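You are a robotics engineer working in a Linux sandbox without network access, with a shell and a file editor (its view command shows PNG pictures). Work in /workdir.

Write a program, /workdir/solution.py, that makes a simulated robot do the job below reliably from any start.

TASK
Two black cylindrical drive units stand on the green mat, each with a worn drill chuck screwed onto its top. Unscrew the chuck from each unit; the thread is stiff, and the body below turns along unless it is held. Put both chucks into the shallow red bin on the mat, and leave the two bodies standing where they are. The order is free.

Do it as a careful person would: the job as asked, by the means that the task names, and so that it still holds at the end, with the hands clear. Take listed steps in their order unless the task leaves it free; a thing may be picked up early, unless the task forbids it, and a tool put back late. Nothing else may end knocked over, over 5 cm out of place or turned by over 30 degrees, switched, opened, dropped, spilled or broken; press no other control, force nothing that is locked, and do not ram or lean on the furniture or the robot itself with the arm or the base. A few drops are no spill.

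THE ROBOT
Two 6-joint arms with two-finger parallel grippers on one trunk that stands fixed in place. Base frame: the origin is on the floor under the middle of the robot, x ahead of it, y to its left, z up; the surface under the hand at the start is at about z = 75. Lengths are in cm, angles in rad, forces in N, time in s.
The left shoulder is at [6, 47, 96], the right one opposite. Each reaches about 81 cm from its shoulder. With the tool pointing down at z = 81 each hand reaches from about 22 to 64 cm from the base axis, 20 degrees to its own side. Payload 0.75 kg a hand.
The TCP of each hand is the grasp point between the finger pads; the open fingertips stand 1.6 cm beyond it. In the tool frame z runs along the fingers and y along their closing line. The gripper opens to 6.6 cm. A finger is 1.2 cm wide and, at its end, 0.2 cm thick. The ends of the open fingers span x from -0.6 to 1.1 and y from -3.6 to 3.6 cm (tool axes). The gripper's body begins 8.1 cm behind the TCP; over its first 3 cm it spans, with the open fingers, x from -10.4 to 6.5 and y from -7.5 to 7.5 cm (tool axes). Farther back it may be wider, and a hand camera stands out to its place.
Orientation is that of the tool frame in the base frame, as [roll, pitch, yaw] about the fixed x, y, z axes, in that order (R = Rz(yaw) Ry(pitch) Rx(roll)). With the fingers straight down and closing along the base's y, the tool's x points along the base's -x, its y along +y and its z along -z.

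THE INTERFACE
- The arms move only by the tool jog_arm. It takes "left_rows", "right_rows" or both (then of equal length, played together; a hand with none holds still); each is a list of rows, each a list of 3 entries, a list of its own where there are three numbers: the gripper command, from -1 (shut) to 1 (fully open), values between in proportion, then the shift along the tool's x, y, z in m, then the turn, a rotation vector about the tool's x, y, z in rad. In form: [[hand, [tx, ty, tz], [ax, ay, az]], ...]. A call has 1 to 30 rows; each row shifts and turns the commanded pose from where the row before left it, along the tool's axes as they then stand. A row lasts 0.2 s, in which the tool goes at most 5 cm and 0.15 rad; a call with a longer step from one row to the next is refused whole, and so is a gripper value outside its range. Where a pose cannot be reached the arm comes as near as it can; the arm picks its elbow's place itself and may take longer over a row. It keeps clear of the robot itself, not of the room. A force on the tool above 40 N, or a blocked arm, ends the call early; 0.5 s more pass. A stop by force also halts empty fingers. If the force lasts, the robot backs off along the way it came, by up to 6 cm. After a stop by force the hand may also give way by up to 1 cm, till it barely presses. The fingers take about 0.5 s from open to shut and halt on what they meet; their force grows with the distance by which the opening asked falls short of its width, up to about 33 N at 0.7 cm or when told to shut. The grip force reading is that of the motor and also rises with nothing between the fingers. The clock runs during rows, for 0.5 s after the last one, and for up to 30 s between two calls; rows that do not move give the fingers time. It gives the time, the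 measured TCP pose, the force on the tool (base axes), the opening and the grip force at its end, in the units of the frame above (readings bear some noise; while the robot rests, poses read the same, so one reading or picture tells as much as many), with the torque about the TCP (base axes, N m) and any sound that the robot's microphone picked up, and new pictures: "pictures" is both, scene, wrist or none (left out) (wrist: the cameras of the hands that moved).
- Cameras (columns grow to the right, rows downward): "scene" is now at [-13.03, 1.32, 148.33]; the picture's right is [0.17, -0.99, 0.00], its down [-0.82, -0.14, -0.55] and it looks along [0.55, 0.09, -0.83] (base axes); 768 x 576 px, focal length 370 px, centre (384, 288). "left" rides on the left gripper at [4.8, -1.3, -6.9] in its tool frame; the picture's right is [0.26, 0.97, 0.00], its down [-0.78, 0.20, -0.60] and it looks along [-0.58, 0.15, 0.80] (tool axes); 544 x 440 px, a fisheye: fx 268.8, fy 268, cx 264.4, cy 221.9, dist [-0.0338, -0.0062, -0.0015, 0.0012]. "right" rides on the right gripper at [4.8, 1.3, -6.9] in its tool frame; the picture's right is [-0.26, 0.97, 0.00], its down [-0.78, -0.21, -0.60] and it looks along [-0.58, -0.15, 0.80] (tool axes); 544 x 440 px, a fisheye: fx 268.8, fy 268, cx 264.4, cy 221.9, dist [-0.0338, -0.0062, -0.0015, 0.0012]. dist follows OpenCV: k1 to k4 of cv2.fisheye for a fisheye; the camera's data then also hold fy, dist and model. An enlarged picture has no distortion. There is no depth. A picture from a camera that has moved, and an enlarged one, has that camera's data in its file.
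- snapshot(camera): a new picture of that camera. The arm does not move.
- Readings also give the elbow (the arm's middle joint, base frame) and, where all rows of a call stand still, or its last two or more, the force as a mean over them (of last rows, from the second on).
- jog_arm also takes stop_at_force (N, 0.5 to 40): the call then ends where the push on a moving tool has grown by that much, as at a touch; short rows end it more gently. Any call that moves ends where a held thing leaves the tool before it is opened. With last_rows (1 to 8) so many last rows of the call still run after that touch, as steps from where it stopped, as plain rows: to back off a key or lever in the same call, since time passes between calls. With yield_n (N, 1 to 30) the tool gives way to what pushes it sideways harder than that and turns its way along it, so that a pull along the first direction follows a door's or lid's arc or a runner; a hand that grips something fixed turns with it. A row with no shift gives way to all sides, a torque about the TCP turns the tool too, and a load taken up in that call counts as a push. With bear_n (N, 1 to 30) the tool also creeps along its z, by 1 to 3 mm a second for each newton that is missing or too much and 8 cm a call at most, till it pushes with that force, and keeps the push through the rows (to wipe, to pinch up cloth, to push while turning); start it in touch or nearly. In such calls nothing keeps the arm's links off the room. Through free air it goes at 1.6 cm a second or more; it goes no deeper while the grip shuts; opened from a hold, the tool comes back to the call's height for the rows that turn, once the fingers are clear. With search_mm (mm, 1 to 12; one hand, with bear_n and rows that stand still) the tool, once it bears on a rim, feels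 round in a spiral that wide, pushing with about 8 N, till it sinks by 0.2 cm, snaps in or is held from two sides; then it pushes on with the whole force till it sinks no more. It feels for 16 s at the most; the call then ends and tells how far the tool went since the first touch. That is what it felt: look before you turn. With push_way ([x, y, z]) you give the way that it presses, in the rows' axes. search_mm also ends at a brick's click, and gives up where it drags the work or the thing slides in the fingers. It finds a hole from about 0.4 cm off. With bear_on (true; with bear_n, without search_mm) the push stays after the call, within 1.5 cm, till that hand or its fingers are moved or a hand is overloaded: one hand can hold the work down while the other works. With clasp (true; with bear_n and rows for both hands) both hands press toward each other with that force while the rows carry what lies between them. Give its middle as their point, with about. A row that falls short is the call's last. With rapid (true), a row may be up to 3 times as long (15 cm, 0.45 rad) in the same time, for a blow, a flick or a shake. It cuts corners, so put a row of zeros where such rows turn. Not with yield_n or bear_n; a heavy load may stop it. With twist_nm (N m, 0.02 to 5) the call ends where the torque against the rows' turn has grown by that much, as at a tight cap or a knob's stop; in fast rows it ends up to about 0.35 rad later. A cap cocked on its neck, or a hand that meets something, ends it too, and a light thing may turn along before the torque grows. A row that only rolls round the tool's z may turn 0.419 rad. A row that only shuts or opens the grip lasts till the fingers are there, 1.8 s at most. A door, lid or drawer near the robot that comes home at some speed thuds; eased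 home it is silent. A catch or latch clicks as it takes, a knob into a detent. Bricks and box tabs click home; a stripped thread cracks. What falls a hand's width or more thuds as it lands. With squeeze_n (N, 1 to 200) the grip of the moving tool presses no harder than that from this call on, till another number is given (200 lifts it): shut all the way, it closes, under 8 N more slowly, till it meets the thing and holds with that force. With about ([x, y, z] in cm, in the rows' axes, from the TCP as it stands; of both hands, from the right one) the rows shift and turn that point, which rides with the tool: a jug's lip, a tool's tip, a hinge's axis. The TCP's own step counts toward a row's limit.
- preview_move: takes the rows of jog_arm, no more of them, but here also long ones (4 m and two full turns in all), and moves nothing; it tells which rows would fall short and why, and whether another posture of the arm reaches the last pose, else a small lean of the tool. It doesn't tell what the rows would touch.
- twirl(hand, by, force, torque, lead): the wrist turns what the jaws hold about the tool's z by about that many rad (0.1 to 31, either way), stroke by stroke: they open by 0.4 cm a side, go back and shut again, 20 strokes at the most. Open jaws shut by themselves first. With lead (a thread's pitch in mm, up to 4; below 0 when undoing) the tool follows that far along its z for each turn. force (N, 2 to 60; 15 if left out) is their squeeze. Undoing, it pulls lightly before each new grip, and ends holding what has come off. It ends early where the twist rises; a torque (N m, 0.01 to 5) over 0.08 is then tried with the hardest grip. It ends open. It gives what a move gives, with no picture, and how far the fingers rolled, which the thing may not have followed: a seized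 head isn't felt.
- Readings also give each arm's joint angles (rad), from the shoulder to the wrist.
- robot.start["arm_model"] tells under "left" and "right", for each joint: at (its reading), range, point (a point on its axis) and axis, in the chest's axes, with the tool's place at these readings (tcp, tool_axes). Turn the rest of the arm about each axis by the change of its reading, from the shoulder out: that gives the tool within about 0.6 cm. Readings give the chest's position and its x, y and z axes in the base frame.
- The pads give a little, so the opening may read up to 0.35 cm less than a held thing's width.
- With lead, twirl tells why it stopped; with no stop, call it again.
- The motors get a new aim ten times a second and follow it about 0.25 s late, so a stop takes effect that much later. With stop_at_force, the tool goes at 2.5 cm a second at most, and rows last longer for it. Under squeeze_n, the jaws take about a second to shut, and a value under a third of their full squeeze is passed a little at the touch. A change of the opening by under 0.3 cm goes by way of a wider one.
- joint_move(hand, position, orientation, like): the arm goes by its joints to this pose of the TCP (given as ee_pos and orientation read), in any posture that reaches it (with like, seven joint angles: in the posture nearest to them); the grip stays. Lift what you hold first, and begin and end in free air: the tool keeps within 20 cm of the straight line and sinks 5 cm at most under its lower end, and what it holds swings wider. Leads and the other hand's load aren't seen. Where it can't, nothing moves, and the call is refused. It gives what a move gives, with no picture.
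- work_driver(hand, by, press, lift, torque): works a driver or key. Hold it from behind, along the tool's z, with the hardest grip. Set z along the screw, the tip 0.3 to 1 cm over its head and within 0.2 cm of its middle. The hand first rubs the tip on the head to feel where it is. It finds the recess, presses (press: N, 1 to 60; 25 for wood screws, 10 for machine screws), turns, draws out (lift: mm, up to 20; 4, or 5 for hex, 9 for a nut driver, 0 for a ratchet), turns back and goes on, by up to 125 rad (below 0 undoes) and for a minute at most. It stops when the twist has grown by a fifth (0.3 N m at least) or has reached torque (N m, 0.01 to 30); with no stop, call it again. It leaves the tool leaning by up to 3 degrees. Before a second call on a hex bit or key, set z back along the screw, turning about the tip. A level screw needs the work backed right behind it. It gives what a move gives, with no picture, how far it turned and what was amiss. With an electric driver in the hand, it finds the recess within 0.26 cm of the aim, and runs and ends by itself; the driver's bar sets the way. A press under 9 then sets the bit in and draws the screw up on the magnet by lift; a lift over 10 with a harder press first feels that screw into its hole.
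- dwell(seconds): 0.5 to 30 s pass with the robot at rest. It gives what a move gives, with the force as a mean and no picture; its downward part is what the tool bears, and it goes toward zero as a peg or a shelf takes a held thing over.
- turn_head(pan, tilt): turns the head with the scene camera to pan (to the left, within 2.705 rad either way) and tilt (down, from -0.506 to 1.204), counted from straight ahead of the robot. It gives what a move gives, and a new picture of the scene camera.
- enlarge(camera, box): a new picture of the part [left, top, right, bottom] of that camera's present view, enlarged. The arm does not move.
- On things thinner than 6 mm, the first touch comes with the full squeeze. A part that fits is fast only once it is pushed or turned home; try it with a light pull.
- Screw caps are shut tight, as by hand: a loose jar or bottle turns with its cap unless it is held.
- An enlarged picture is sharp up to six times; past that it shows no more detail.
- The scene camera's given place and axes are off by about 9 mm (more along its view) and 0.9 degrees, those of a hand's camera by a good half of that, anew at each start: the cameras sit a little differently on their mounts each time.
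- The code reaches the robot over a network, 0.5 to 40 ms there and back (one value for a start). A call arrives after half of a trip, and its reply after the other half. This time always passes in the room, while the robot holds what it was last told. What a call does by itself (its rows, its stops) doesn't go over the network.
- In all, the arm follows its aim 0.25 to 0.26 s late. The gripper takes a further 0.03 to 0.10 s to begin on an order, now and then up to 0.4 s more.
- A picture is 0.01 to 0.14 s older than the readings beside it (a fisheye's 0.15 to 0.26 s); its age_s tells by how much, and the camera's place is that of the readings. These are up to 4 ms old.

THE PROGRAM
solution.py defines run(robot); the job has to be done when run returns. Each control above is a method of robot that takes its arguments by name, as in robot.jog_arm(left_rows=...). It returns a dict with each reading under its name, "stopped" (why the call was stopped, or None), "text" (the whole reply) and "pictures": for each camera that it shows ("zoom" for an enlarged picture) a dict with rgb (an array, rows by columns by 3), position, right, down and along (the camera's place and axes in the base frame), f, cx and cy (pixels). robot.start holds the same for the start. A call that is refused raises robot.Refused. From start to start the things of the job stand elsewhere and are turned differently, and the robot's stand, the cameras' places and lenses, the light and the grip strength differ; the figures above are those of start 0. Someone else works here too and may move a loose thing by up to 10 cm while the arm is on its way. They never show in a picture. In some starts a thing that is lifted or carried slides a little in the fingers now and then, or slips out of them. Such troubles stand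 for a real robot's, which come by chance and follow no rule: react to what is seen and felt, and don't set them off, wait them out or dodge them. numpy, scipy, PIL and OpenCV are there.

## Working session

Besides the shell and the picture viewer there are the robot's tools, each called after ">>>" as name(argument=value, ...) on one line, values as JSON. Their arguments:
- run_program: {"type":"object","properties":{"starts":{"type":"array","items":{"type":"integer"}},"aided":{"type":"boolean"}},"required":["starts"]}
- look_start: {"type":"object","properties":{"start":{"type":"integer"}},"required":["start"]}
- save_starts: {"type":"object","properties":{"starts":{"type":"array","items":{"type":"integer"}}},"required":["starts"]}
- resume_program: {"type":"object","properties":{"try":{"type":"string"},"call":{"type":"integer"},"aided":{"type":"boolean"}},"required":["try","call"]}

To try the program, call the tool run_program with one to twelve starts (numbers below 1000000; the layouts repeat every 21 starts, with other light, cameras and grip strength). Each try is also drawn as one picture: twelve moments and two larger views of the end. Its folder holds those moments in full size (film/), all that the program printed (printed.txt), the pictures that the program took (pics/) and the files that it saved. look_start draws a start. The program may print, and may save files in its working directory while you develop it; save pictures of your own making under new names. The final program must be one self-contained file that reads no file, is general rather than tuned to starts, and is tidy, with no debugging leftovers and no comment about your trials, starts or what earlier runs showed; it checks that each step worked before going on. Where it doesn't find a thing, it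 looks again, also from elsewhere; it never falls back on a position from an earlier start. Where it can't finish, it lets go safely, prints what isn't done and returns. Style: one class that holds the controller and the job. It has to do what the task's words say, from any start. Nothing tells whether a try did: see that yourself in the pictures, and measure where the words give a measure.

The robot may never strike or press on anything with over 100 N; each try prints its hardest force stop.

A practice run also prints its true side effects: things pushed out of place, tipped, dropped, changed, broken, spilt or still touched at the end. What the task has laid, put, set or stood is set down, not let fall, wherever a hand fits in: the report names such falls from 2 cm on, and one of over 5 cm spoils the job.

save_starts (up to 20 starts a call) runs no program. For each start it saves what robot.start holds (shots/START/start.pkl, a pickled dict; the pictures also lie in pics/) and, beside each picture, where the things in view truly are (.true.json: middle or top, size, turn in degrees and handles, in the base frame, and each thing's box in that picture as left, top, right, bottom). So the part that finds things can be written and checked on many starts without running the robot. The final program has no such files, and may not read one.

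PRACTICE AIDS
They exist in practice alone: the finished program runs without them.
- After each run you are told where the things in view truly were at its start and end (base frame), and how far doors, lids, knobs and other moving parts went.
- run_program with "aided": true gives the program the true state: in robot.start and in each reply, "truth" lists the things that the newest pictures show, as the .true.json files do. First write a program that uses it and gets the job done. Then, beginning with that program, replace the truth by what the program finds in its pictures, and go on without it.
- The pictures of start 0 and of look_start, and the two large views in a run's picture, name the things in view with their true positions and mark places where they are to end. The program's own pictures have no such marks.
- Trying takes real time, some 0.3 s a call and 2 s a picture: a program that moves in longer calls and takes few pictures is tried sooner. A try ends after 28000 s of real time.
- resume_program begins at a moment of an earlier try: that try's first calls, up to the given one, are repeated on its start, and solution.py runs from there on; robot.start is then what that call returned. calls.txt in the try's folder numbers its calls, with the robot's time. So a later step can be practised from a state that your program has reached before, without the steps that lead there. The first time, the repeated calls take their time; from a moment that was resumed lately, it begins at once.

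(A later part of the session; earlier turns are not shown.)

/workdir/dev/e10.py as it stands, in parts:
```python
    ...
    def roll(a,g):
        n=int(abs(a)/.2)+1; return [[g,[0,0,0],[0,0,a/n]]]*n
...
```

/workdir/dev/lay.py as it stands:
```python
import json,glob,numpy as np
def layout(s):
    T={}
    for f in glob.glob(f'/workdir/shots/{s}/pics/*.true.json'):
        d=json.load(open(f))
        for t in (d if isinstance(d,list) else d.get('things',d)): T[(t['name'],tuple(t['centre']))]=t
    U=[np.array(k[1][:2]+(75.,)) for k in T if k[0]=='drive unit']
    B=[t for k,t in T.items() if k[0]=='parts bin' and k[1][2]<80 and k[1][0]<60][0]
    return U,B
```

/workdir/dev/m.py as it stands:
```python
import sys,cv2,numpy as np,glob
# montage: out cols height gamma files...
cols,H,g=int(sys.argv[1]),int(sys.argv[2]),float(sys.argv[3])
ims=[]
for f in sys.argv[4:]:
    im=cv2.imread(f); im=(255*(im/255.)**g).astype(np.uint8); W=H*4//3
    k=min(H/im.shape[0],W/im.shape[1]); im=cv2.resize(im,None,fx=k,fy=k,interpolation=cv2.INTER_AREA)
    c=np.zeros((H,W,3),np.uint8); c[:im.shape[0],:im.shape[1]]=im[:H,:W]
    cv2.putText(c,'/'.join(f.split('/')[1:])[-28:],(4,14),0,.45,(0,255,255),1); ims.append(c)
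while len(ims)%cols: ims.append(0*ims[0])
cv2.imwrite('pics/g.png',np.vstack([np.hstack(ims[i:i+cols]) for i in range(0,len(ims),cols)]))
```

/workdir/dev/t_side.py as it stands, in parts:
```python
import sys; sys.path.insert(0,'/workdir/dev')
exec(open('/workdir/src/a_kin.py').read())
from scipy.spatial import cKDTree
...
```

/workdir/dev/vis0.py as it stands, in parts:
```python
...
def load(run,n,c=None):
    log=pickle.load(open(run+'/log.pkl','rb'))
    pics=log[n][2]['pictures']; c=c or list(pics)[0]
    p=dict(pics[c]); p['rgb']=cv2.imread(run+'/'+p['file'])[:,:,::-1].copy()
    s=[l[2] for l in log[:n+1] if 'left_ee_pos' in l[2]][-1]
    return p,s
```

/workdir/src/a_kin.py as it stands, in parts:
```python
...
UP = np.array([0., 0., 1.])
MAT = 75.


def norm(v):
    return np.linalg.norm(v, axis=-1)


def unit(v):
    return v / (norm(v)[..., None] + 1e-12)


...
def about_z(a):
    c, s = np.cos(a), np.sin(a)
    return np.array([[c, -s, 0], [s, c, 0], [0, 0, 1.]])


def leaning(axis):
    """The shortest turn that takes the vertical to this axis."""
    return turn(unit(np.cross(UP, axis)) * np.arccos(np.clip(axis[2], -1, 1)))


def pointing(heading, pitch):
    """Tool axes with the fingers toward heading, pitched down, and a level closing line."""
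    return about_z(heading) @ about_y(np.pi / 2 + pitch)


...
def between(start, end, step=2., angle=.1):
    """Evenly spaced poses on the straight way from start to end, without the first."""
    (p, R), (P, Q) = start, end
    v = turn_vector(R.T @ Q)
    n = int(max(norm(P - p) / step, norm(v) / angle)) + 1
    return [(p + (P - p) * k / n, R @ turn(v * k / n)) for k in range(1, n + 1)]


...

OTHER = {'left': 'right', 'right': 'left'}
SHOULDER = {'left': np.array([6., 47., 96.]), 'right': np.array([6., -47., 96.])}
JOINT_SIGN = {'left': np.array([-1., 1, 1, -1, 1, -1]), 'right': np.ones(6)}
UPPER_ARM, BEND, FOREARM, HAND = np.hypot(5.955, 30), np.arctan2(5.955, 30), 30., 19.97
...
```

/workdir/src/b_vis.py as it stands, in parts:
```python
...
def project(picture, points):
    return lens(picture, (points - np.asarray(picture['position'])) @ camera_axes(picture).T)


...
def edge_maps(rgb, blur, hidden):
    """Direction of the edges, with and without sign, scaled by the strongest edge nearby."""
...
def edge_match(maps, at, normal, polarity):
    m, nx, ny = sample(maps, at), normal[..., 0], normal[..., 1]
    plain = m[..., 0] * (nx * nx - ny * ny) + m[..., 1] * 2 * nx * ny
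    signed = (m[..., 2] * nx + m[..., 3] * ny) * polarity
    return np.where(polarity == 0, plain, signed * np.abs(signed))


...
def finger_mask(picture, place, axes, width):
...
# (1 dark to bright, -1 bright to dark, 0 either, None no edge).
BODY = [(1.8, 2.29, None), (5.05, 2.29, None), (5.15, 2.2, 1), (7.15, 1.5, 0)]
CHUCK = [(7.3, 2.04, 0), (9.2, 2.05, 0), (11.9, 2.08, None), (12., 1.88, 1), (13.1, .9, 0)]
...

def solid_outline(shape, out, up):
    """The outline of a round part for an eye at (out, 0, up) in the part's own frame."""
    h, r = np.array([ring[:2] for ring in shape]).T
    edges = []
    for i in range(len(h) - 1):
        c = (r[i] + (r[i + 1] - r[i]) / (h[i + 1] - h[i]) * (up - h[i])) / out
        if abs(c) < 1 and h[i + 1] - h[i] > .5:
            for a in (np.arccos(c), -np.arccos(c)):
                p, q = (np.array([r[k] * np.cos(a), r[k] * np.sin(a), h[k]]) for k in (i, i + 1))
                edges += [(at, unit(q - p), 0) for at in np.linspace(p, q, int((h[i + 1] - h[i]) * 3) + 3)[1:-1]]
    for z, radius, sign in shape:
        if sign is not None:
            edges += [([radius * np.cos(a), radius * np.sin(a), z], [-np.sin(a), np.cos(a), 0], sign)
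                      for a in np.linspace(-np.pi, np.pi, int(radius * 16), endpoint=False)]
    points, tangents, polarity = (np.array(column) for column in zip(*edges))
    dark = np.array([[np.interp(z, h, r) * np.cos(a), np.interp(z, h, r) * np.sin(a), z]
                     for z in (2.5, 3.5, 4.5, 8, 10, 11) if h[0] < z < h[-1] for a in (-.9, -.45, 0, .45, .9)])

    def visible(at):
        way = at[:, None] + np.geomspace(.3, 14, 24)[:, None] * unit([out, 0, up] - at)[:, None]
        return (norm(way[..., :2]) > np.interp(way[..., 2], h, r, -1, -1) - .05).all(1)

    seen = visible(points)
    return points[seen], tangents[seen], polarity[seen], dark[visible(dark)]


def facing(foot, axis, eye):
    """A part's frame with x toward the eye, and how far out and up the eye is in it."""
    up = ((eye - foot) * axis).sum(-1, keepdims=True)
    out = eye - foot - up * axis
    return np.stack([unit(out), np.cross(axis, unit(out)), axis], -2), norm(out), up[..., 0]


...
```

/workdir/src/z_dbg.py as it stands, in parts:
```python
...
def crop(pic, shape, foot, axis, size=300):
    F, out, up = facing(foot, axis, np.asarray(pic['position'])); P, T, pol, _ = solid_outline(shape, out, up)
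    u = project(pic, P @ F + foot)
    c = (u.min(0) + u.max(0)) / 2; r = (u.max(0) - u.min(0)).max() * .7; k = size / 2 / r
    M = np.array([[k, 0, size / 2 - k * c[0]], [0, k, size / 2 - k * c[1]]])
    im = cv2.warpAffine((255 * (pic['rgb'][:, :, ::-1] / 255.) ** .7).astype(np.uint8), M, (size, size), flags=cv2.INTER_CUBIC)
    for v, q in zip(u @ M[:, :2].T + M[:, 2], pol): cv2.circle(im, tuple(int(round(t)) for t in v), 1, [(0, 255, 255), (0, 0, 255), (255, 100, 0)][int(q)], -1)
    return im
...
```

```bash
cd /workdir && grep -v '^  glide\|>>' runs/019_start5/log.txt | cut -c1-170 | head -90; ls runs/019_start5 | grep zoom
```

```text
cal 0.6947026944577056
cal 0.6673577331413832
strain -0.15333406833649502 [ 0.45  0.63  1.71  1.7   0.85 -2.26]
strain -0.15333406833649502 [ 0.45  0.63  1.71 -1.45 -0.85  0.88]
   fit 7 U foot [51.67  1.38 75.79] moved [0.92 0.1  0.78] tilt [ 0.4 -2.2] score 0.46
   fit 11 U foot [51.45  1.25 75.69] moved [-0.17 -0.05 -0.1 ] tilt [ 0.8 -1.6] score 0.39
   fit 13 U foot [51.39  1.18 75.78] moved [ 0.   -0.07  0.09] tilt [ 1.3 -1.6] score 0.26
   fit 17 U foot [51.23  0.99 75.8 ] moved [-0.08 -0.09  0.02] tilt [ 2.  -0.8] score 0.26
   truth 19 d [50.9, 1.0, 78.6] 43/0 k [50.9, 1.0, 85.5] 43/0
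strain 0.18699697113571023 [-0.32  0.69  1.49 -1.51  1.19  2.12]
strain -0.2062399861777944 [-0.32  0.69  1.49  1.63 -1.19 -1.02]
   fit 22 U foot [50.85  0.14 73.67] moved [-0.44 -0.82 -1.35] tilt [-3.8  0.3] score 0.36
   fit 24 U foot [50.66 -0.15 73.89] moved [-0.25 -0.18  0.22] tilt [-4.2  1.1] score 0.43
   fit 26 U foot [50.84 -0.31 74.29] moved [ 0.17 -0.05  0.4 ] tilt [-4.3  2. ] score 0.40
   fit 31 U foot [51.08 -0.11 74.42] moved [0.21 0.04 0.13] tilt [-4.5  0.7] score 0.38
  holder moved [-0.08  0.13  0.1 ] w 3.75 3.75 4.21
   truth 35 d [50.9, 1.1, 78.7] 43/2 k [50.8, 1.4, 85.6] 88/2
  PULL 0 rise 0.06 holder 0.05
   truth 38 d [50.8, 1.3, 78.8] 43/3 k [50.7, 1.6, 85.7] 88/3
   fit 42 U foot [51.    0.19 74.34] moved [-0.15  0.26 -0.08] tilt [-5.   0.4] score 0.41
   truth 42 d [50.9, 1.1, 78.6] 43/1 k [50.8, 1.2, 85.6] 87/1
  holder moved [0.02 0.03 0.04] w 3.8 3.8 4.2
   truth 48 d [50.9, 1.1, 78.7] 43/2 k [50.8, 1.3, 85.6] 132/2
  PULL 1 rise 0.05 holder 0.05
   truth 51 d [50.8, 1.3, 78.7] 43/3 k [50.7, 1.5, 85.7] 132/3
   fit 55 U foot [51.26 -0.26 74.59] moved [ 0.17 -0.24  0.23] tilt [-5.7  2. ] score 0.39
   truth 55 d [51.0, 0.9, 78.7] 43/1 k [50.9, 1.1, 85.6] 132/1
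  holder moved [-0.04  0.13  0.08] w 3.8 3.79 4.2
  PULL 2 rise 0.06 holder 0.06
   truth 60 d [50.8, 1.3, 78.8] 43/4 k [50.6, 1.7, 85.7] 177/4
   fit 64 U foot [51.02 -0.14 74.47] moved [-0.17  0.06 -0.11] tilt [-5.2  1.5] score 0.40
   truth 64 d [51.0, 0.9, 78.7] 43/2 k [50.8, 1.1, 85.6] 177/2
  holder moved [-0.08  0.12  0.09] w 3.75 3.75 4.17
  PULL 3 rise 0.02 holder 0.06
   truth 69 d [50.6, 1.4, 78.8] 44/4 k [50.4, 1.8, 85.8] -138/4
   fit 73 U foot [50.92 -0.01 74.49] moved [-0.15  0.19  0.01] tilt [-5.6  2. ] score 0.36
   truth 73 d [50.9, 1.0, 78.7] 43/2 k [50.7, 1.3, 85.6] -139/2
  holder moved [ 0.12 -0.05  0.04] w 3.92 3.88 4.21
  PULL 4 rise 0.08 holder 0.07
   truth 78 d [50.9, 1.2, 78.8] 43/4 k [50.7, 1.7, 85.8] -94/4
   fit 82 U foot [51.46 -0.33 74.71] moved [ 0.45 -0.2   0.21] tilt [-6.2  3. ] score 0.42
   truth 82 d [51.1, 0.9, 78.7] 43/2 k [50.9, 1.1, 85.7] -95/2
  holder moved [0.05 0.01 0.05] w 3.99 3.92 4.18
  PULL 5 rise 0.12 holder 0.09
   truth 88 d [51.1, 1.0, 78.8] 43/4 k [50.9, 1.5, 85.8] -50/4
   fit 92 U foot [51.36 -0.63 74.53] moved [-0.01 -0.29 -0.17] tilt [-5.6  3. ] score 0.40
   truth 92 d [51.3, 0.7, 78.7] 42/2 k [51.1, 0.9, 85.7] -50/2
  holder moved [-0.13  0.27  0.19] w 3.83 3.82 4.18
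  PULL 6 rise 0.01 holder 0.03
   truth 97 d [50.9, 1.2, 78.9] 43/5 k [50.8, 1.8, 85.8] -5/5
   fit 101 U foot [51.18 -0.47 74.57] moved [-0.13  0.2   0.04] tilt [-5.2  3.3] score 0.37
   truth 101 d [51.1, 0.8, 78.7] 42/3 k [51.0, 1.1, 85.7] -6/3
  holder moved [0.06 0.07 0.12] w 3.92 3.92 4.18
  PULL 7 rise 0.08 holder 0.07
   truth 109 d [51.0, 1.0, 78.8] 43/4 k [50.9, 1.5, 85.8] 40/4
   fit 113 U foot [51.3  -0.53 74.51] moved [ 0.09 -0.05 -0.05] tilt [-5.4  3.4] score 0.40
   truth 113 d [51.2, 0.7, 78.7] 42/2 k [51.1, 1.0, 85.7] 39/2
  holder moved [-0.04  0.1   0.07] w 4.06 4.04 4.17
  PULL 8 rise 0.06 holder 0.03
   truth 121 d [51.1, 0.9, 78.7] 42/2 k [51.1, 1.2, 85.8] 85/2
   fit 125 U foot [51.51 -0.74 74.54] moved [ 0.23 -0.3   0.03] tilt [-5.2  2.7] score 0.39
   truth 125 d [51.4, 0.5, 78.7] 42/1 k [51.3, 0.6, 85.7] 85/1
  holder moved [0.04 0.01 0.03] w 3.87 3.87 4.17
  PULL 9 rise 0.11 holder 0.11
   truth 130 d [51.3, 0.6, 78.8] 42/3 k [51.3, 1.0, 85.8] 130/3
   fit 134 U foot [51.43 -0.55 74.55] moved [-0.08  0.07  0.02] tilt [-5.2  1.8] score 0.38
   truth 134 d [51.3, 0.5, 78.6] 42/1 k [51.2, 0.6, 85.7] 129/1
  holder moved [ 0.02 -0.02 -0.01] w 3.92 3.89 4.17
  PULL 10 rise 1.23 holder 0.00
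   truth 139 d [51.3, 0.5, 78.6] 42/0 k [51.4, 0.6, 86.9] 175/3
off after 11
   truth 143 d [51.3, 0.5, 78.6] 42/0 k [50.6, 0.4, 89.1] 175/3 p [40.1, -23.6, 77.3] -53/0 d [69.4, -23.4, 78.6] -26/0 k [69.4, -23.4, 85.5] -26/0
   truth 148 d [51.3, 0.5, 78.6] 42/0 k [45.1, 6.3, 95.1] 175/3 p [40.1, -23.6, 77.3] -53/0 d [69.4, -23.4, 78.6] -26/0 k [69.4, -23.4, 85.5] -26/0
p032_zoom.png
p036_zoom.png
p049_zoom.png
p140_zoom.png
p144_zoom.png
p149_zoom.png
```

```bash
cd /workdir && python3 dev/m.py 3 400 0.7 runs/019_start5/p*_zoom.png $(ls runs/019_start5/p1*_left.png | tail -3) $(ls runs/019_start5/p1*_right.png | tail -3)
```

```text
(no output)
```

View /workdir/pics/g.png

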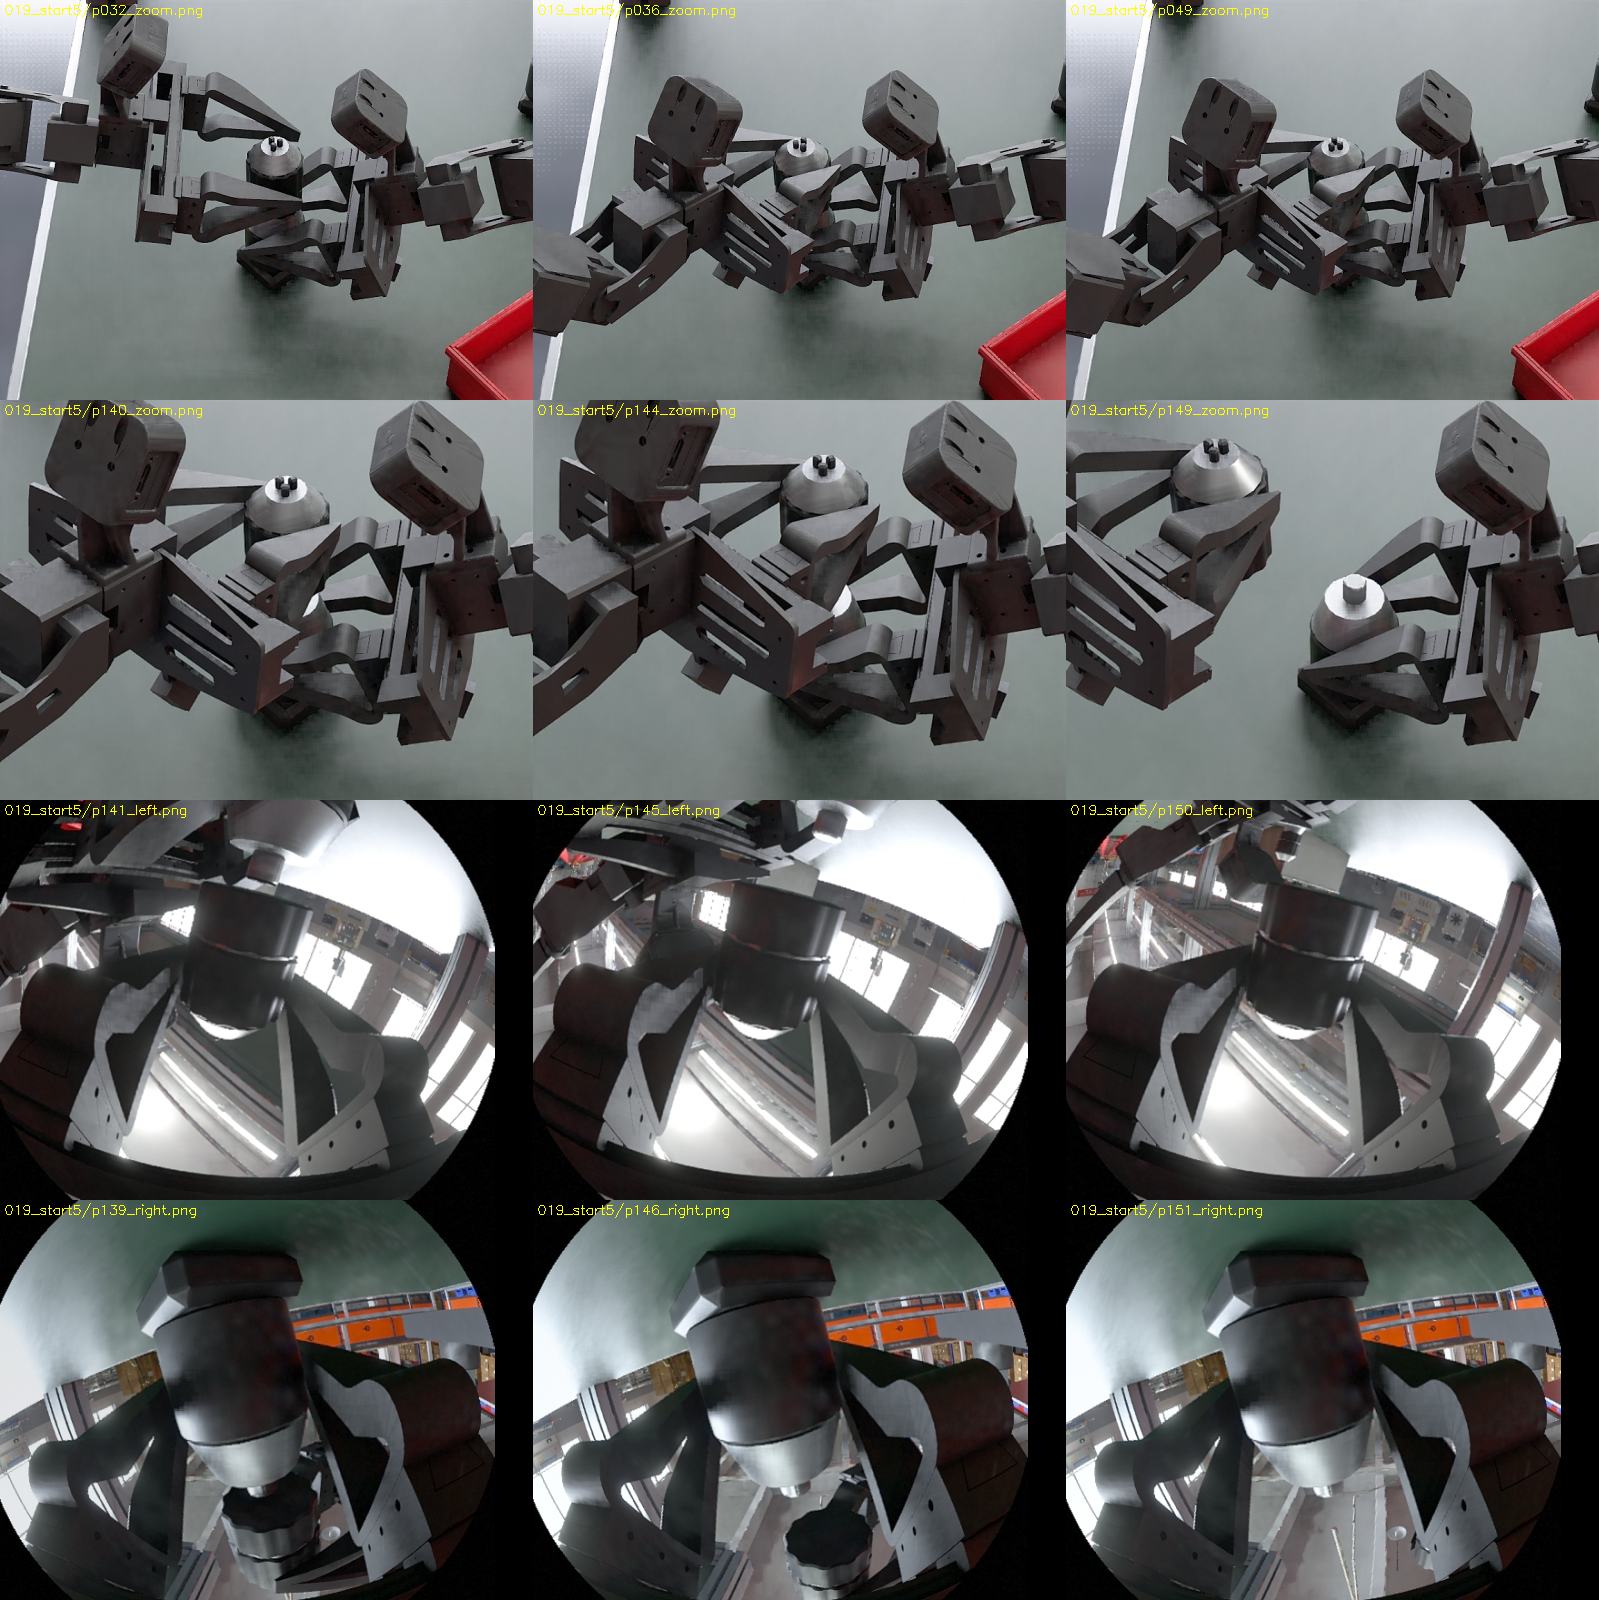

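```bash
cd /workdir && python3 dev/m.py 4 330 0.8 runs/018_start{3,4,5,6,7,8,9,10,11,12,13,14}/p004_scene.png
```

```text
(no output)
```

View /workdir/pics/g.png

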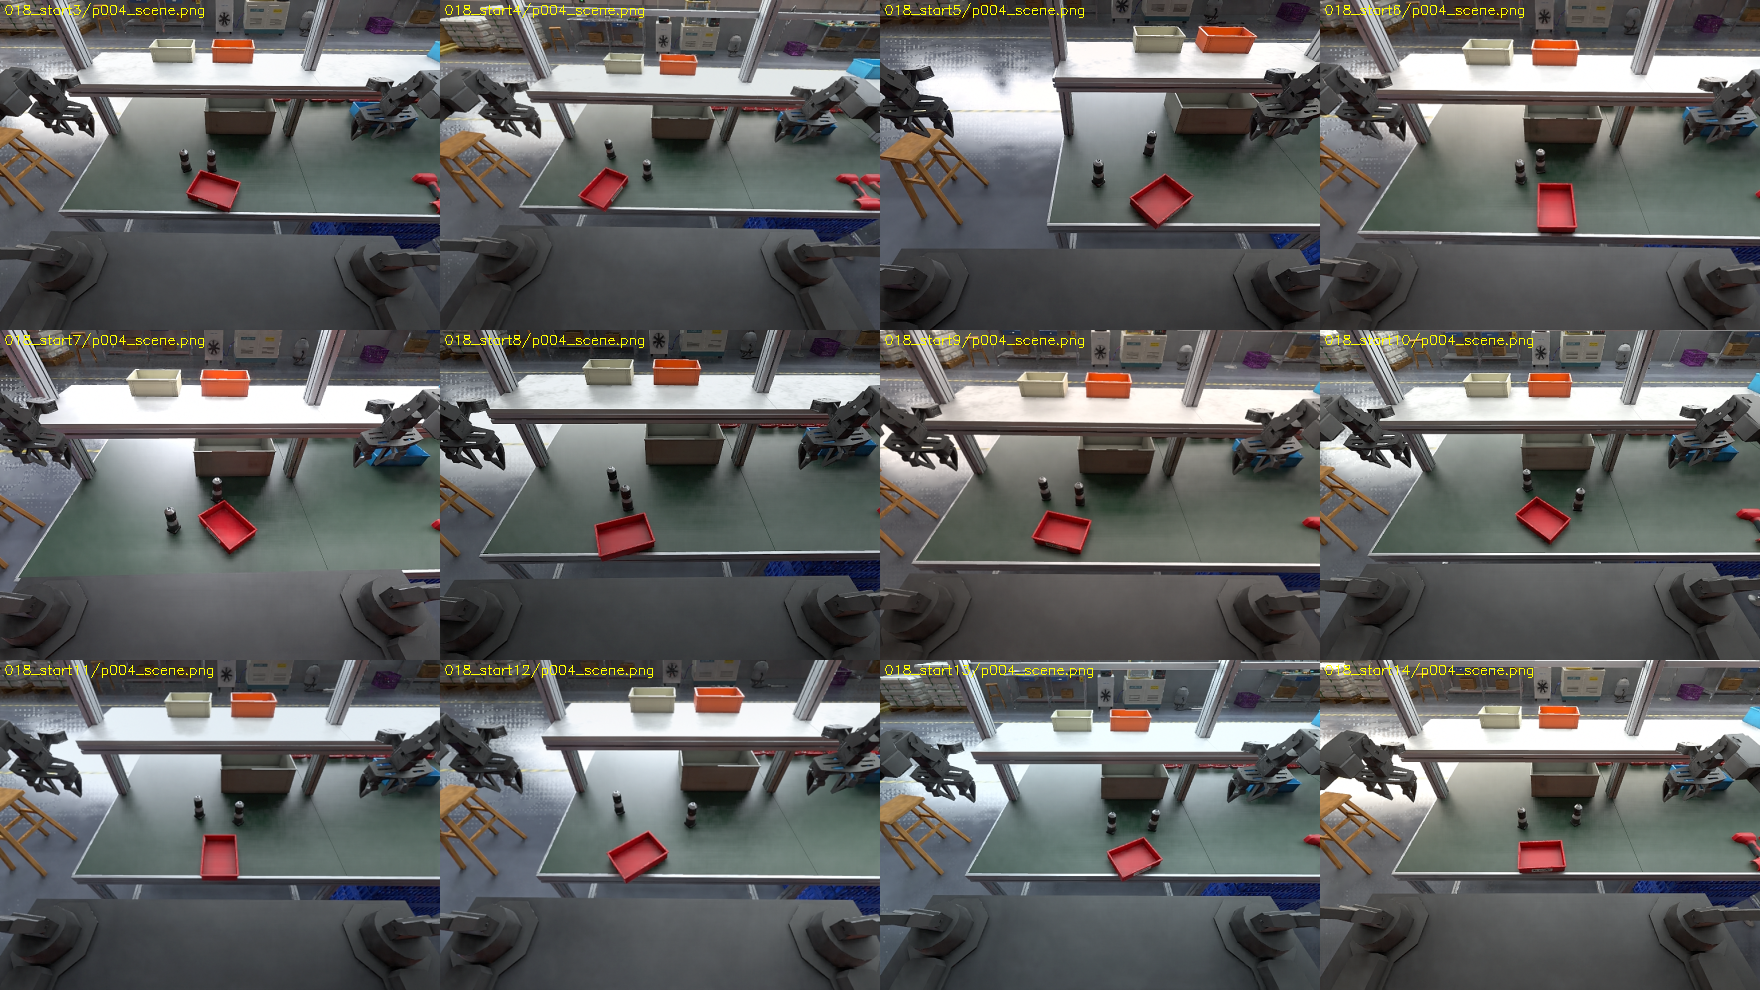

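```bash
cd /workdir && cat > dev/lib.py <<'E'
import glob,pickle,time,sys
exec(''.join(open(f).read() for f in sorted(glob.glob('/workdir/src/[a-h]_*.py'))))
np.set_printoptions(precision=2,suppress=True,linewidth=200)
def load_fits(run):
    log=pickle.load(open(run+'/log.pkl','rb')); out=[]
    for n,pic,mount,name,foot,axis,spread,tilt,f,a,s in pickle.load(open(run+'/fits.pkl','rb')):
        cam=list(log[n][2]['pictures'])[0]; pic=dict(pic); pic['rgb']=cv2.imread(f'{run}/p{n:03d}_{cam}.png')[:,:,::-1].copy()
        if cam in mount: pic['hidden']=finger_mask(pic,*mount[cam],log[n][2][cam+'_grip_width'])
        out.append(dict(n=n,pic=pic,name=name,foot=foot,axis=axis,spread=spread,tilt=tilt,f=f,a=a,s=s,cam=cam,run=run))
    return out
E
cat > dev/t_prof.py <<'E'
exec(open('/workdir/dev/lib.py').read())
F=[x for r in sorted(glob.glob('/workdir/runs/01[89]_*')) for x in load_fits(r)]
print(len(F))
# edges: name, kind, params
P0=dict(rb=2.29,hc0=5.15,rc0=2.2,hc1=7.15,rc1=1.5,hk0=7.3,rk0=2.04,hg=9.2,rk=2.06,hn0=12.,rn0=1.88,hn1=13.1,rn1=.9,k=1.)
names=list(P0)
def shape(p): return [(1.8,p['rb'],None),(5.05,p['rb'],None),(p['hc0'],p['rc0'],1),(p['hc1'],p['rc1'],-1),(p['hk0'],p['rk0'],-1),(p['hg'],p['rk'],0),(11.9,p['rk'],None),(p['hn0'],p['rn0'],1),(p['hn1'],p['rn1'],0)]
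def pts(S,out,up):
    h,r=np.array([x[:2] for x in S]).T; E=[]
    for i in (0,2,4,5,7):
        c=np.clip((r[i]+(r[i+1]-r[i])/(h[i+1]-h[i])*(up-h[i]))/out,-1,1)
        for a in (np.arccos(c),-np.arccos(c)):
            p,q=(np.array([r[k]*np.cos(a),r[k]*np.sin(a),h[k]]) for k in (i,i+1)); E+=[(at,unit(q-p),0,i) for at in np.linspace(p,q,9)[1:-1]]
    for i,(z,rr,sg) in enumerate(S):
        if sg is not None: E+=[([rr*np.cos(a),rr*np.sin(a),z],[-np.sin(a),np.cos(a),0],sg,10+i) for a in np.linspace(-np.pi,np.pi,32,endpoint=False)]
    return [np.array(c) for c in zip(*E)]
def proj(x,p,f,a):
    pic=dict(x['pic']); pic['f']*=p['k']; pic['fy']*=p['k']; M,out,up=facing(f,a,pic['position']); P,T,pol,g=pts(shape(p),out[()],up[()])
    return project(pic,P@M+f),project(pic,(P+.05*T)@M+f),pol,g,P,out,up
p=dict(P0)
for x in F: x['d']=norm(x['f']+6*UP-x['pic']['position'])
for it,b in enumerate((.15,.15,.1,.1,.06,.06,.06,.06)):
    A=np.zeros((len(p),)*2); B=np.zeros(len(p)); res={}; sc=[]
    for x in F:
        blur=max(b*268/x['d'],.9)
        if x.get('b')!=b: x['maps']=edge_maps(x['pic']['rgb'],blur,x['pic']['hidden']); x['b']=b
        f,a=x['f'],x['a']; at,at2,pol,g,P,out,up=proj(x,p,f,a); n=unit(at2-at)[:,::-1]*[1,-1]
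        h,r=np.array([s[:2] for s in shape(p)]).T; way=P[:,None]+np.geomspace(.3,14,24)[:,None]*unit([out,0,up]-P)[:,None]
        vis=(norm(way[...,:2])>np.interp(way[...,2],h,r,-1,-1)-.05).all(1)
        st=np.linspace(-2.5,2.5,21)*blur; m=edge_match(x['maps'],at[:,None]+st[:,None]*n[:,None],n[:,None],pol[:,None]).clip(0)
        pull=(m*np.exp(-.5*(st/(2.5*blur))**2))**6; miss=(pull*st).sum(1)/(pull.sum(1)+1e-12); w=vis*m.max(1)**2/(1+(miss/blur)**2)/blur**2; sc.append(m[vis,10].mean())
        ac=facing(f,a,x['pic']['position'])[0][:2]; d=lambda *k:((proj(x,*k)[0]-at)*n).sum(1)*100
        Jp=np.array([d(p,f+e*.01,a) for e in np.eye(3)]+[d(p,f,unit(a+e*.001)) for e in ac]).T
        Jg=np.array([d({**p,k:p[k]+.01},f,a) for k in names]).T
        H=np.linalg.inv(Jp.T@(Jp*w[:,None])+np.eye(5)*2); C=Jp.T@(Jg*w[:,None]); e=Jp.T@(w*miss)
        A+=Jg.T@(Jg*w[:,None])-C.T@H@C; B+=Jg.T@(w*miss)-C.T@H@e; x['sol']=H,C,e,ac
    L=np.array([1e6 if k in('rb','hc0') else 1e9 if k=='k' and len(sys.argv)<2 else 5 for k in names]); dg=np.linalg.solve(A+np.diag(L),B)
    for k,v in zip(names,dg): p[k]+=v
    for x in F:
        H,C,e,ac=x['sol']; u=H@(e-C@dg); x['f']=x['f']+u[:3]; x['a']=unit(x['a']+u[3:]@ac*.1)
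    print(it,'%.3f'%np.mean(sc),{k:round(float(v),3) for k,v in p.items()})
for r in sorted({x['run'] for x in F})[:14]: print(r[-7:],*[np.degrees(x['a'][:2]).round(1) for x in F if x['run']==r][:4],*[(x['f']+4*x['a']).round(1) for x in F if x['run']==r][:4])
E
python3 dev/t_prof.py | tail -16; python3 dev/t_prof.py k | grep '^7'
```

```text
Traceback (most recent call last):
  File "/workdir/dev/t_prof.py", line 2, in <module>
    F=[x for r in sorted(glob.glob('/workdir/runs/01[89]_*')) for x in load_fits(r)]
                                                                       ~~~~~~~~~^^^
  File "<string>", line 8, in load_fits
KeyError: 'right_grip_width'
Traceback (most recent call last):
  File "/workdir/dev/t_prof.py", line 2, in <module>
    F=[x for r in sorted(glob.glob('/workdir/runs/01[89]_*')) for x in load_fits(r)]
                                                                       ~~~~~~~~~^^^
  File "<string>", line 8, in load_fits
KeyError: 'right_grip_width'
```

```bash
cd /workdir && python3 - <<'E'
s=open('dev/lib.py').read()
s=s.replace("log[n][2][cam+'_grip_width']","next(l[2][cam+'_grip_width'] for l in log[n::-1] if cam+'_grip_width' in l[2])")
open('dev/lib.py','w').write(s)
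E
python3 dev/t_prof.py | tail -16; python3 dev/t_prof.py k | grep '^7'
```

```text
5 0.446 {'rb': 2.29, 'hc0': 5.15, 'rc0': 2.24, 'hc1': 7.121, 'rc1': 1.586, 'hk0': 7.212, 'rk0': 1.951, 'hg': 9.192, 'rk': 2.073, 'hn0': 11.824, 'rn0': 1.985, 'hn1': 13.005, 'rn1': 1.022, 'k': 1.0}
6 0.454 {'rb': 2.29, 'hc0': 5.15, 'rc0': 2.239, 'hc1': 7.119, 'rc1': 1.584, 'hk0': 7.213, 'rk0': 1.952, 'hg': 9.19, 'rk': 2.075, 'hn0': 11.825, 'rn0': 1.977, 'hn1': 12.993, 'rn1': 1.027, 'k': 1.0}
7 0.459 {'rb': 2.29, 'hc0': 5.15, 'rc0': 2.238, 'hc1': 7.117, 'rc1': 1.583, 'hk0': 7.214, 'rk0': 1.953, 'hg': 9.189, 'rk': 2.076, 'hn0': 11.827, 'rn0': 1.97, 'hn1': 12.986, 'rn1': 1.029, 'k': 1.0}
start10 [ 0.9 -2. ] [ 0.9 -1.9] [ 0.3 -1.8] [ 2.8 -2.4] [ 50.3 -18.1  78.6] [ 50.2 -18.4  78.4] [ 50.3 -18.6  78.4] [ 50.1 -18.6  78.3]
start11 [2.6 0.2] [ 1.9 -0.8] [ 1.  -1.5] [4.1 3.9] [61.2 -8.4 78.8] [61.2 -8.5 78.9] [61.4 -8.5 78.9] [61.3 -8.5 78.8]
start12 [ 2.  -1.8] [ 1.9 -1.3] [ 0.6 -1.8] [ 2.7 -2. ] [ 57.8 -12.8  78.7] [ 57.8 -13.2  78.6] [ 58.1 -13.3  78.9] [ 58.1 -13.6  78.7]
start13 [-1.3 -0.2] [-0.5 -0.4] [-1.4 -0.3] [ 0.5 -0.9] [ 58.5 -26.1  79.4] [ 58.1 -25.9  79.1] [ 58.2 -26.2  79. ] [ 58.1 -26.3  78.9]
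start14 [ 0.4 -1.1] [-0.5 -1.2] [-1.4 -0.7] [-0.2 -0.8] [ 61.7 -19.9  78.9] [ 61.8 -20.   79. ] [ 62.  -20.1  79. ] [ 61.8 -20.1  78.8]
_start3 [1.3 1.3] [0.4 2. ] [-0.2  2.5] [0.6 5.4] [55.8 17.5 79.1] [56.2 17.6 79.5] [56.4 17.7 79.4] [56.9 17.  79.3]
_start4 [ 0.3 -1.7] [-2.1 -1.5] [-0.9 -1.9] [ 2.7 -2.9] [50.3  6.6 78.4] [50.6  6.6 78.4] [50.4  6.6 78.5] [50.4  6.5 78.3]
_start5 [-2.3 -3.2] [-2.6 -2.5] [-3.2 -1. ] [-1.8 -5.2] [50.4  0.5 78.3] [50.2  0.2 78.6] [50.3 -0.1 78.9] [50.3  0.2 78.7]
_start6 [-1.7  0.1] [-1.3 -0.7] [-2.9  2.4] [ 0.3 -1.4] [52.8 10.  79.5] [52.7 10.4 79.3] [52.7 10.  79.3] [52.4 10.3 79. ]
_start7 [2.8 2.7] [2. 3.] [1.1 4.4] [3.5 0.3] [41.8 17.2 79.6] [42.2 17.5 79.7] [42.6 17.7 79.7] [42.6 17.  79.6]
_start8 [-0.2 -2.5] [-0.4 -2. ] [-0.7 -1.1] [-0.5 -3.1] [53.8 12.1 78.2] [53.6 12.1 78.3] [53.4 11.7 78.3] [53.6 10.8 78.4]
_start9 [1.5 1. ] [0.2 1.7] [0.  0.3] [ 4.5 -2.2] [61.7 23.1 78.1] [62.2 23.3 78.6] [62.3 23.4 78.4] [62.4 23.5 78.3]
_start5 [ 0.7 -1.5] [ 0.8 -1.6] [ 0.9 -2.2] [ 1.9 -0.5] [51.6  1.1 79.8] [51.5  1.  79.7] [51.5  1.1 79.8] [51.3  0.9 79.7]
7 0.459 {'rb': 2.29, 'hc0': 5.15, 'rc0': 2.242, 'hc1': 7.127, 'rc1': 1.591, 'hk0': 7.22, 'rk0': 1.958, 'hg': 9.208, 'rk': 2.082, 'hn0': 11.859, 'rn0': 1.97, 'hn1': 13.015, 'rn1': 1.024, 'k': 1.024}
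```

```bash
cd /workdir && cp -r src dev/src_old && python3 - <<'E'
s=open('src/b_vis.py').read()
a=s.index('BODY = ['); b=s.index('\n\n\ndef solid_outline')
s=s[:a]+'''BODY = [(1.8, 2.29, None), (5.05, 2.29, None), (5.15, 2.24, 1), (7.12, 1.58, 0), (7.13, .55, None), (8.2, .55, 0)]
CHUCK = [(7.21, 1.96, 0), (7.4, 2.07, None), (9.19, 2.08, 0), (11.75, 2.08, None), (11.83, 1.97, 1), (13., 1.03, 0)]
UNIT = BODY[:3] + [(7.12, 1.58, -1), (7.21, 1.96, -1)] + CHUCK[1:]'''+s[b:]
open('src/b_vis.py','w').write(s)
E
cat > src/c_plan.py <<'E'


# ---------------------------------------------------------------- planning

# An open hand as balls in the tool frame: fingers, rail, camera, bracket and wrist.
BALLS = np.array([(x, side * y, z, r) for side in (1, -1) for x, y, z, r in (
    (.4, 3.5, .8, .9), (.2, 4.2, -1.8, 1.6), (.2, 4.6, -5., 2.5), (0, 5.8, -8.4, 2.7), (0, 2., -8.8, 3.3), (5.3, 1.3, -7.4, 1.4))]
    + [(-5, 0, -10.7, 2.), (-8.7, 0, -11, 3.), (0, 0, -14, 3.8)])
RADII = np.r_[BALLS[:, 3], 4.5, 4.5, 4.5]
BIN_HALF = np.array([10., 7., 2.25])

# Grips: pitch of the hand, and height of its TCP over the foot.
SLIDE_GRIPS = [(np.radians(45), 3.9), (np.radians(24), 4.)]
HOLD_GRIP = np.radians(24), 4.
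TURN_GRIP = np.radians(18), 10.5
APART = np.radians(120)             # least angle between the two hands on one unit
HEADINGS = {hand: side * np.radians(np.arange(-30, 106, 5)) for hand, side in SIDE.items()}
CELL = 1.5
STEPS = [(i, j) for i in (-1, 0, 1) for j in (-1, 0, 1) if i or j]
EFFORT = 10.                        # cost of one more grasp, in the units of penalty()


def lattice(xs, ys):
    return np.stack(np.meshgrid(xs, ys, [MAT], indexing='ij'), -1)[:, :, 0]


def grasp_pose(foot, axis, heading, grip, back=0.):
    """The hand round a part, or drawn back from it and a little upward."""
    R = leaning(axis) @ pointing(heading, grip[0])
    return foot + (grip[1] + back ** 2 / 50) * axis - back * R[:, 2] - .3 * R[:, 0], R


def lookout(foot, heading):
    """A pose from which the hand sees a part and is still well above everything."""
    return foot + about_z(heading) @ [-14, 0, 21], pointing(heading, np.radians(55))


def way_in(foot, heading, grip):
    near = [grasp_pose(foot, UP, heading, grip, back) for back in (9, 4.5, 0)]
    return [lookout(foot, heading), *between(lookout(foot, heading), near[0], 5, .25)[:-1], *near]


def arm_balls(shoulder, p, R):
    """Centres of the balls of hand and forearm, and how far the arm is from stretching straight."""
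    wrist = p - HAND * R[..., 2]
    reach, out = norm(wrist - shoulder)[..., None], unit(wrist - shoulder)
    along = (reach ** 2 + UPPER_ARM ** 2 - FOREARM ** 2) / (2 * reach)
    rise = np.sqrt((UPPER_ARM ** 2 - along ** 2).clip(0)) * unit(UP - out * out[..., 2:])
    forearm = unit(wrist - shoulder - along * out - rise)
    bend = np.arccos((forearm * R[..., 2]).sum(-1).clip(-1, 1))
    centres = np.concatenate([p[..., None, :] + BALLS[:, :3] @ R.swapaxes(-1, -2),
                              wrist[..., None, :] - [[0], [7], [14]] * forearm[..., None, :]], -2)
    return centres, np.minimum.reduce([58.2 - reach[..., 0], reach[..., 0] - 22, 15 * (bend - .2), 15 * (1.7 - bend)])


def gaps(points, tray, parts):
    """How far each point is from the bin and from these standing parts."""
    d = np.abs((points - tray['at'] - BIN_HALF * UP) @ about_z(tray['yaw'])) - BIN_HALF
    gap = norm(d.clip(0))
    for part in parts:
        d = points - part['foot']
        d[..., 2] -= d[..., 2].clip(0, part['shape'][-1][0] - 1.6)
        gap = np.minimum(gap, norm(d) - 2.6)
    return gap


def room(scene, hand, poses, feet, parts):
    """Clearance of the arm in each list of poses (first axis) set at each of these feet (further axes)."""
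    worst = []
    for way in poses:
        p, R = (np.array(column) for column in zip(*way))
        centres, slack = arm_balls(scene['shoulder'][hand], feet[..., None, :] + p, R)
        worst.append(np.minimum((gaps(centres, scene['bin'], parts) - RADII).min(-1), slack).min(-1))
    return np.array(worst)


def standing_room(scene, feet, parts):
    """Clearance of a part that stands at each of these feet."""
    return np.minimum(gaps(feet + UP, scene['bin'], parts) - 3.2, scene['mat'](feet) - 3.2)


def penalty(clearance):
    return np.where(clearance > .4, 5 * (2.6 - clearance).clip(0) ** 2, np.inf)


def slides(scene, foot, parts, targets):
    """For each target the cheapest way to slide a part there: cost, hand, grip, heading and route."""
    grid = lattice(*(at + CELL * np.arange((low - at) // CELL, (high - at) // CELL + 2)
                     for at, low, high in ((foot[0], min(foot[0], 33), 80), (foot[1], -48, 48))))

    def cell(at):
        return np.unravel_index(norm(grid - at).argmin(), grid.shape[:2])

    def ways_to(cost, toll):
        padded = np.pad(cost, 1, constant_values=np.inf)
        return np.array([np.roll(padded, (-i, -j), (0, 1))[1:-1, 1:-1] + np.hypot(i, j) * toll for i, j in STEPS])

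    floor, ends = standing_room(scene, grid, parts), tuple(np.array([cell(at) for at in targets]).T)
    floor = np.where(norm(grid - foot) < 2 * CELL, np.maximum(floor, min(.5, floor[cell(foot)] + 9) * (floor >= floor[cell(foot)])), floor)
    best = [(np.inf,)] * len(targets)
    for hand in SIDE:
        for grip in SLIDE_GRIPS:
            for heading in HEADINGS[hand][::2]:
                way = way_in(np.zeros(3), heading, grip)
                first = penalty(room(scene, hand, [way], foot, parts)[0])
                if np.isinf(first):
                    continue
                toll = .3 + .15 * penalty(np.minimum(floor, room(scene, hand, [way[-1:]], grid, parts)[0]))
                cost = np.full(toll.shape, np.inf)
                cost[cell(foot)] = EFFORT + first
                while ((step := ways_to(cost, toll)).min(0) < cost - 1e-6).any():
                    cost = np.minimum(cost, step.min(0))
                total = cost[ends] + penalty(room(scene, hand, [way], targets, parts)[0])
                for k in np.flatnonzero(total < [plan[0] for plan in best]):
                    at, route = (ends[0][k], ends[1][k]), [targets[k]]
                    while at != cell(foot):
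                        at = tuple(np.add(at, STEPS[step[(slice(None), *at)].argmin()]))
                        route.insert(0, grid[at])
                    best[k] = total[k], hand, grip, heading, np.array(route)
    return best


def setups(scene, feet, parts):
    """For each foot the cheapest way to hold and turn: cost, holder, its heading, the turner's headings."""
    best = [(np.inf,)] * len(feet)
    for holder, turner in OTHER.items():
        far = norm((scene['bin']['at'] - scene['shoulder'][turner])[:2])
        if far > 71:
            continue
        holds, turns = HEADINGS[holder][15:], HEADINGS[turner][10:]
        hold, enter = (penalty(room(scene, hand, [way_in(np.zeros(3), heading, grip) for heading in headings], feet, parts))
                       for hand, headings, grip in ((holder, holds, HOLD_GRIP), (turner, turns, TURN_GRIP)))
        sweep = room(scene, turner, [[grasp_pose(np.zeros(3), UP, heading, TURN_GRIP)] for heading in turns], feet, parts)
        for wide in range(len(turns)):
            for narrow in range(max(wide - 9, 0), wide - 2):
                turn_cost = (enter[wide] + penalty(sweep[narrow:wide + 1].min(0)) + 60 / (wide - narrow) + max(far - 62, 0))
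                for heading, hold_cost in zip(holds, hold):
                    spare = abs(heading - turns[narrow]) - APART
                    total = turn_cost + hold_cost + 20 * max(.2 - spare, 0)
                    for k in np.flatnonzero(total < [plan[0] for plan in best]) if spare > -1e-6 else ():
                        best[k] = total[k], holder, heading, (turns[wide], turns[narrow])
    return best


def errand(scene, part, other):
    """The cheapest slides after which a unit can be unscrewed, or a body is home: cost and (part, target)s."""
    parks = lattice(np.arange(42, 73, 5.), np.arange(-40, 41, 5.)).reshape(-1, 3)
    parks = np.vstack([other['home'], parks[standing_room(scene, parks, [part]) > 4]])
    costs = np.array([plan[0] for plan in slides(scene, other['foot'], [part], parks)]) + .3 * norm(parks - other['home'])
    costs[0] -= EFFORT * (other['shape'] is BODY)
    costs += EFFORT * (norm(other['foot'] - other['home']) < NEAR)
    options = [(0., other['foot'], [])] + [(costs[k], parks[k], [(other, parks[k])]) for k in np.argsort(costs)]
    spots = np.vstack([part['foot'], lattice(np.arange(38, 62, CELL), np.arange(-15, 16, CELL)).reshape(-1, 3)])
    if part['shape'] is UNIT:
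        alone = np.array([plan[0] for plan in setups(scene, spots, [])])
        spots = spots[np.isfinite(alone) & (standing_room(scene, spots, []) > 1.5) | (np.arange(len(spots)) == 0)]
        least = alone.min()
    else:
        spots, least = part['home'][None], 0
    best = np.inf, []
    for cost, place, moves in options:
        if cost + least >= best[0]:
            break
        parts = [dict(other, foot=place)]
        total = cost + np.array([plan[0] for plan in setups(scene, spots, parts)] if part['shape'] is UNIT else [0.])
        moved = norm(spots - part['foot']) > 0
        if (total + EFFORT * moved).min() < best[0]:
            total += np.where(moved, [plan[0] for plan in slides(scene, part['foot'], parts, spots)], 0)
            k = total.argmin()
            if total[k] < best[0]:
                best = total[k], moves + [(part, spots[k])] * int(moved[k])
    return best
E
python3 - <<'E'
s=open('/workdir/src/a_kin.py').read()
s=s.replace("OTHER = {'left': 'right', 'right': 'left'}\n","OTHER = {'left': 'right', 'right': 'left'}\nSIDE = {'left': -1, 'right': 1}\n").replace("MAT = 75.\n","MAT = 75.\nNEAR = 1.5          # a body this near to where it stood is in its place\n")
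open('/workdir/src/a_kin.py','w').write(s)
E
cat > dev/t_plan.py <<'E'
exec(open('/workdir/dev/lib.py').read()); sys.path.insert(0,'/workdir/dev')
from lay import layout
def simulate(U,at,yaw,ymax=60,verbose=True):
    scene=dict(bin=dict(at=at,yaw=yaw),shoulder=SHOULDER,mat=lambda f:np.minimum(ymax-f[...,1],f[...,0]-30))
    parts=[dict(foot=u.copy(),home=u.copy(),shape=UNIT) for u in U]; out=[]; t0=time.time()
    for _ in range(8):
        todo=[p for p in parts if p['shape'] is UNIT] or [p for p in parts if norm(p['foot']-p['home'])>NEAR]
        if not todo: return True,out,time.time()-t0
        (c,moves),p=min(((errand(scene,p,parts[1-i]),p) for i,p in enumerate(parts) if any(p is k for k in todo)),key=lambda z:z[0][0])
        if np.isinf(c): out.append('STUCK'); break
        for m,tg in moves:
            o=[k for k in parts if k is not m]; pl=slides(scene,m['foot'],o,tg[None])[0]
            if np.isinf(pl[0]): out.append('LOST'); return False,out,time.time()-t0
            out.append('%d>(%.0f,%.0f)%s%d/%d c%.0f'%(m is parts[1],tg[0],tg[1],pl[1][0],np.degrees(pl[2][0]).round(),np.degrees(pl[3]).round(),pl[0])); m['foot']=tg
        if p['shape'] is UNIT:
            pl=setups(scene,p['foot'][None],[k for k in parts if k is not p])[0]
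            out.append('[W%d %s%d %d:%d c%.0f]'%(p is parts[1],pl[1][0],*np.degrees([pl[2],*pl[3]]).round(),pl[0])); p['shape']=BODY
    return False,out,time.time()-t0
if __name__=='__main__':
  for s in (map(int,sys.argv[1:]) if sys.argv[1:] else range(21)):
    U,B=layout(s); ok,out,t=simulate(U,np.r_[B['centre'][:2],MAT],np.radians(B['yaw']),17 if s==5 else 55)
    print(s,ok,'%.0fs'%t,*out,flush=True)
E
(python3 dev/t_plan.py 0 1 2 3 4 5 6 7 8 9 10 > /tmp/a.txt 2>&1 & OMP_NUM_THREADS=1 python3 dev/t_plan.py 11 12 13 14 15 16 17 18 19 20 > /tmp/b.txt 2>&1; wait); cat /tmp/a.txt /tmp/b.txt
```

```text
Still running in the background as job /tmp/bash_jobs.1000/34581520c92b (pid 3329).
```

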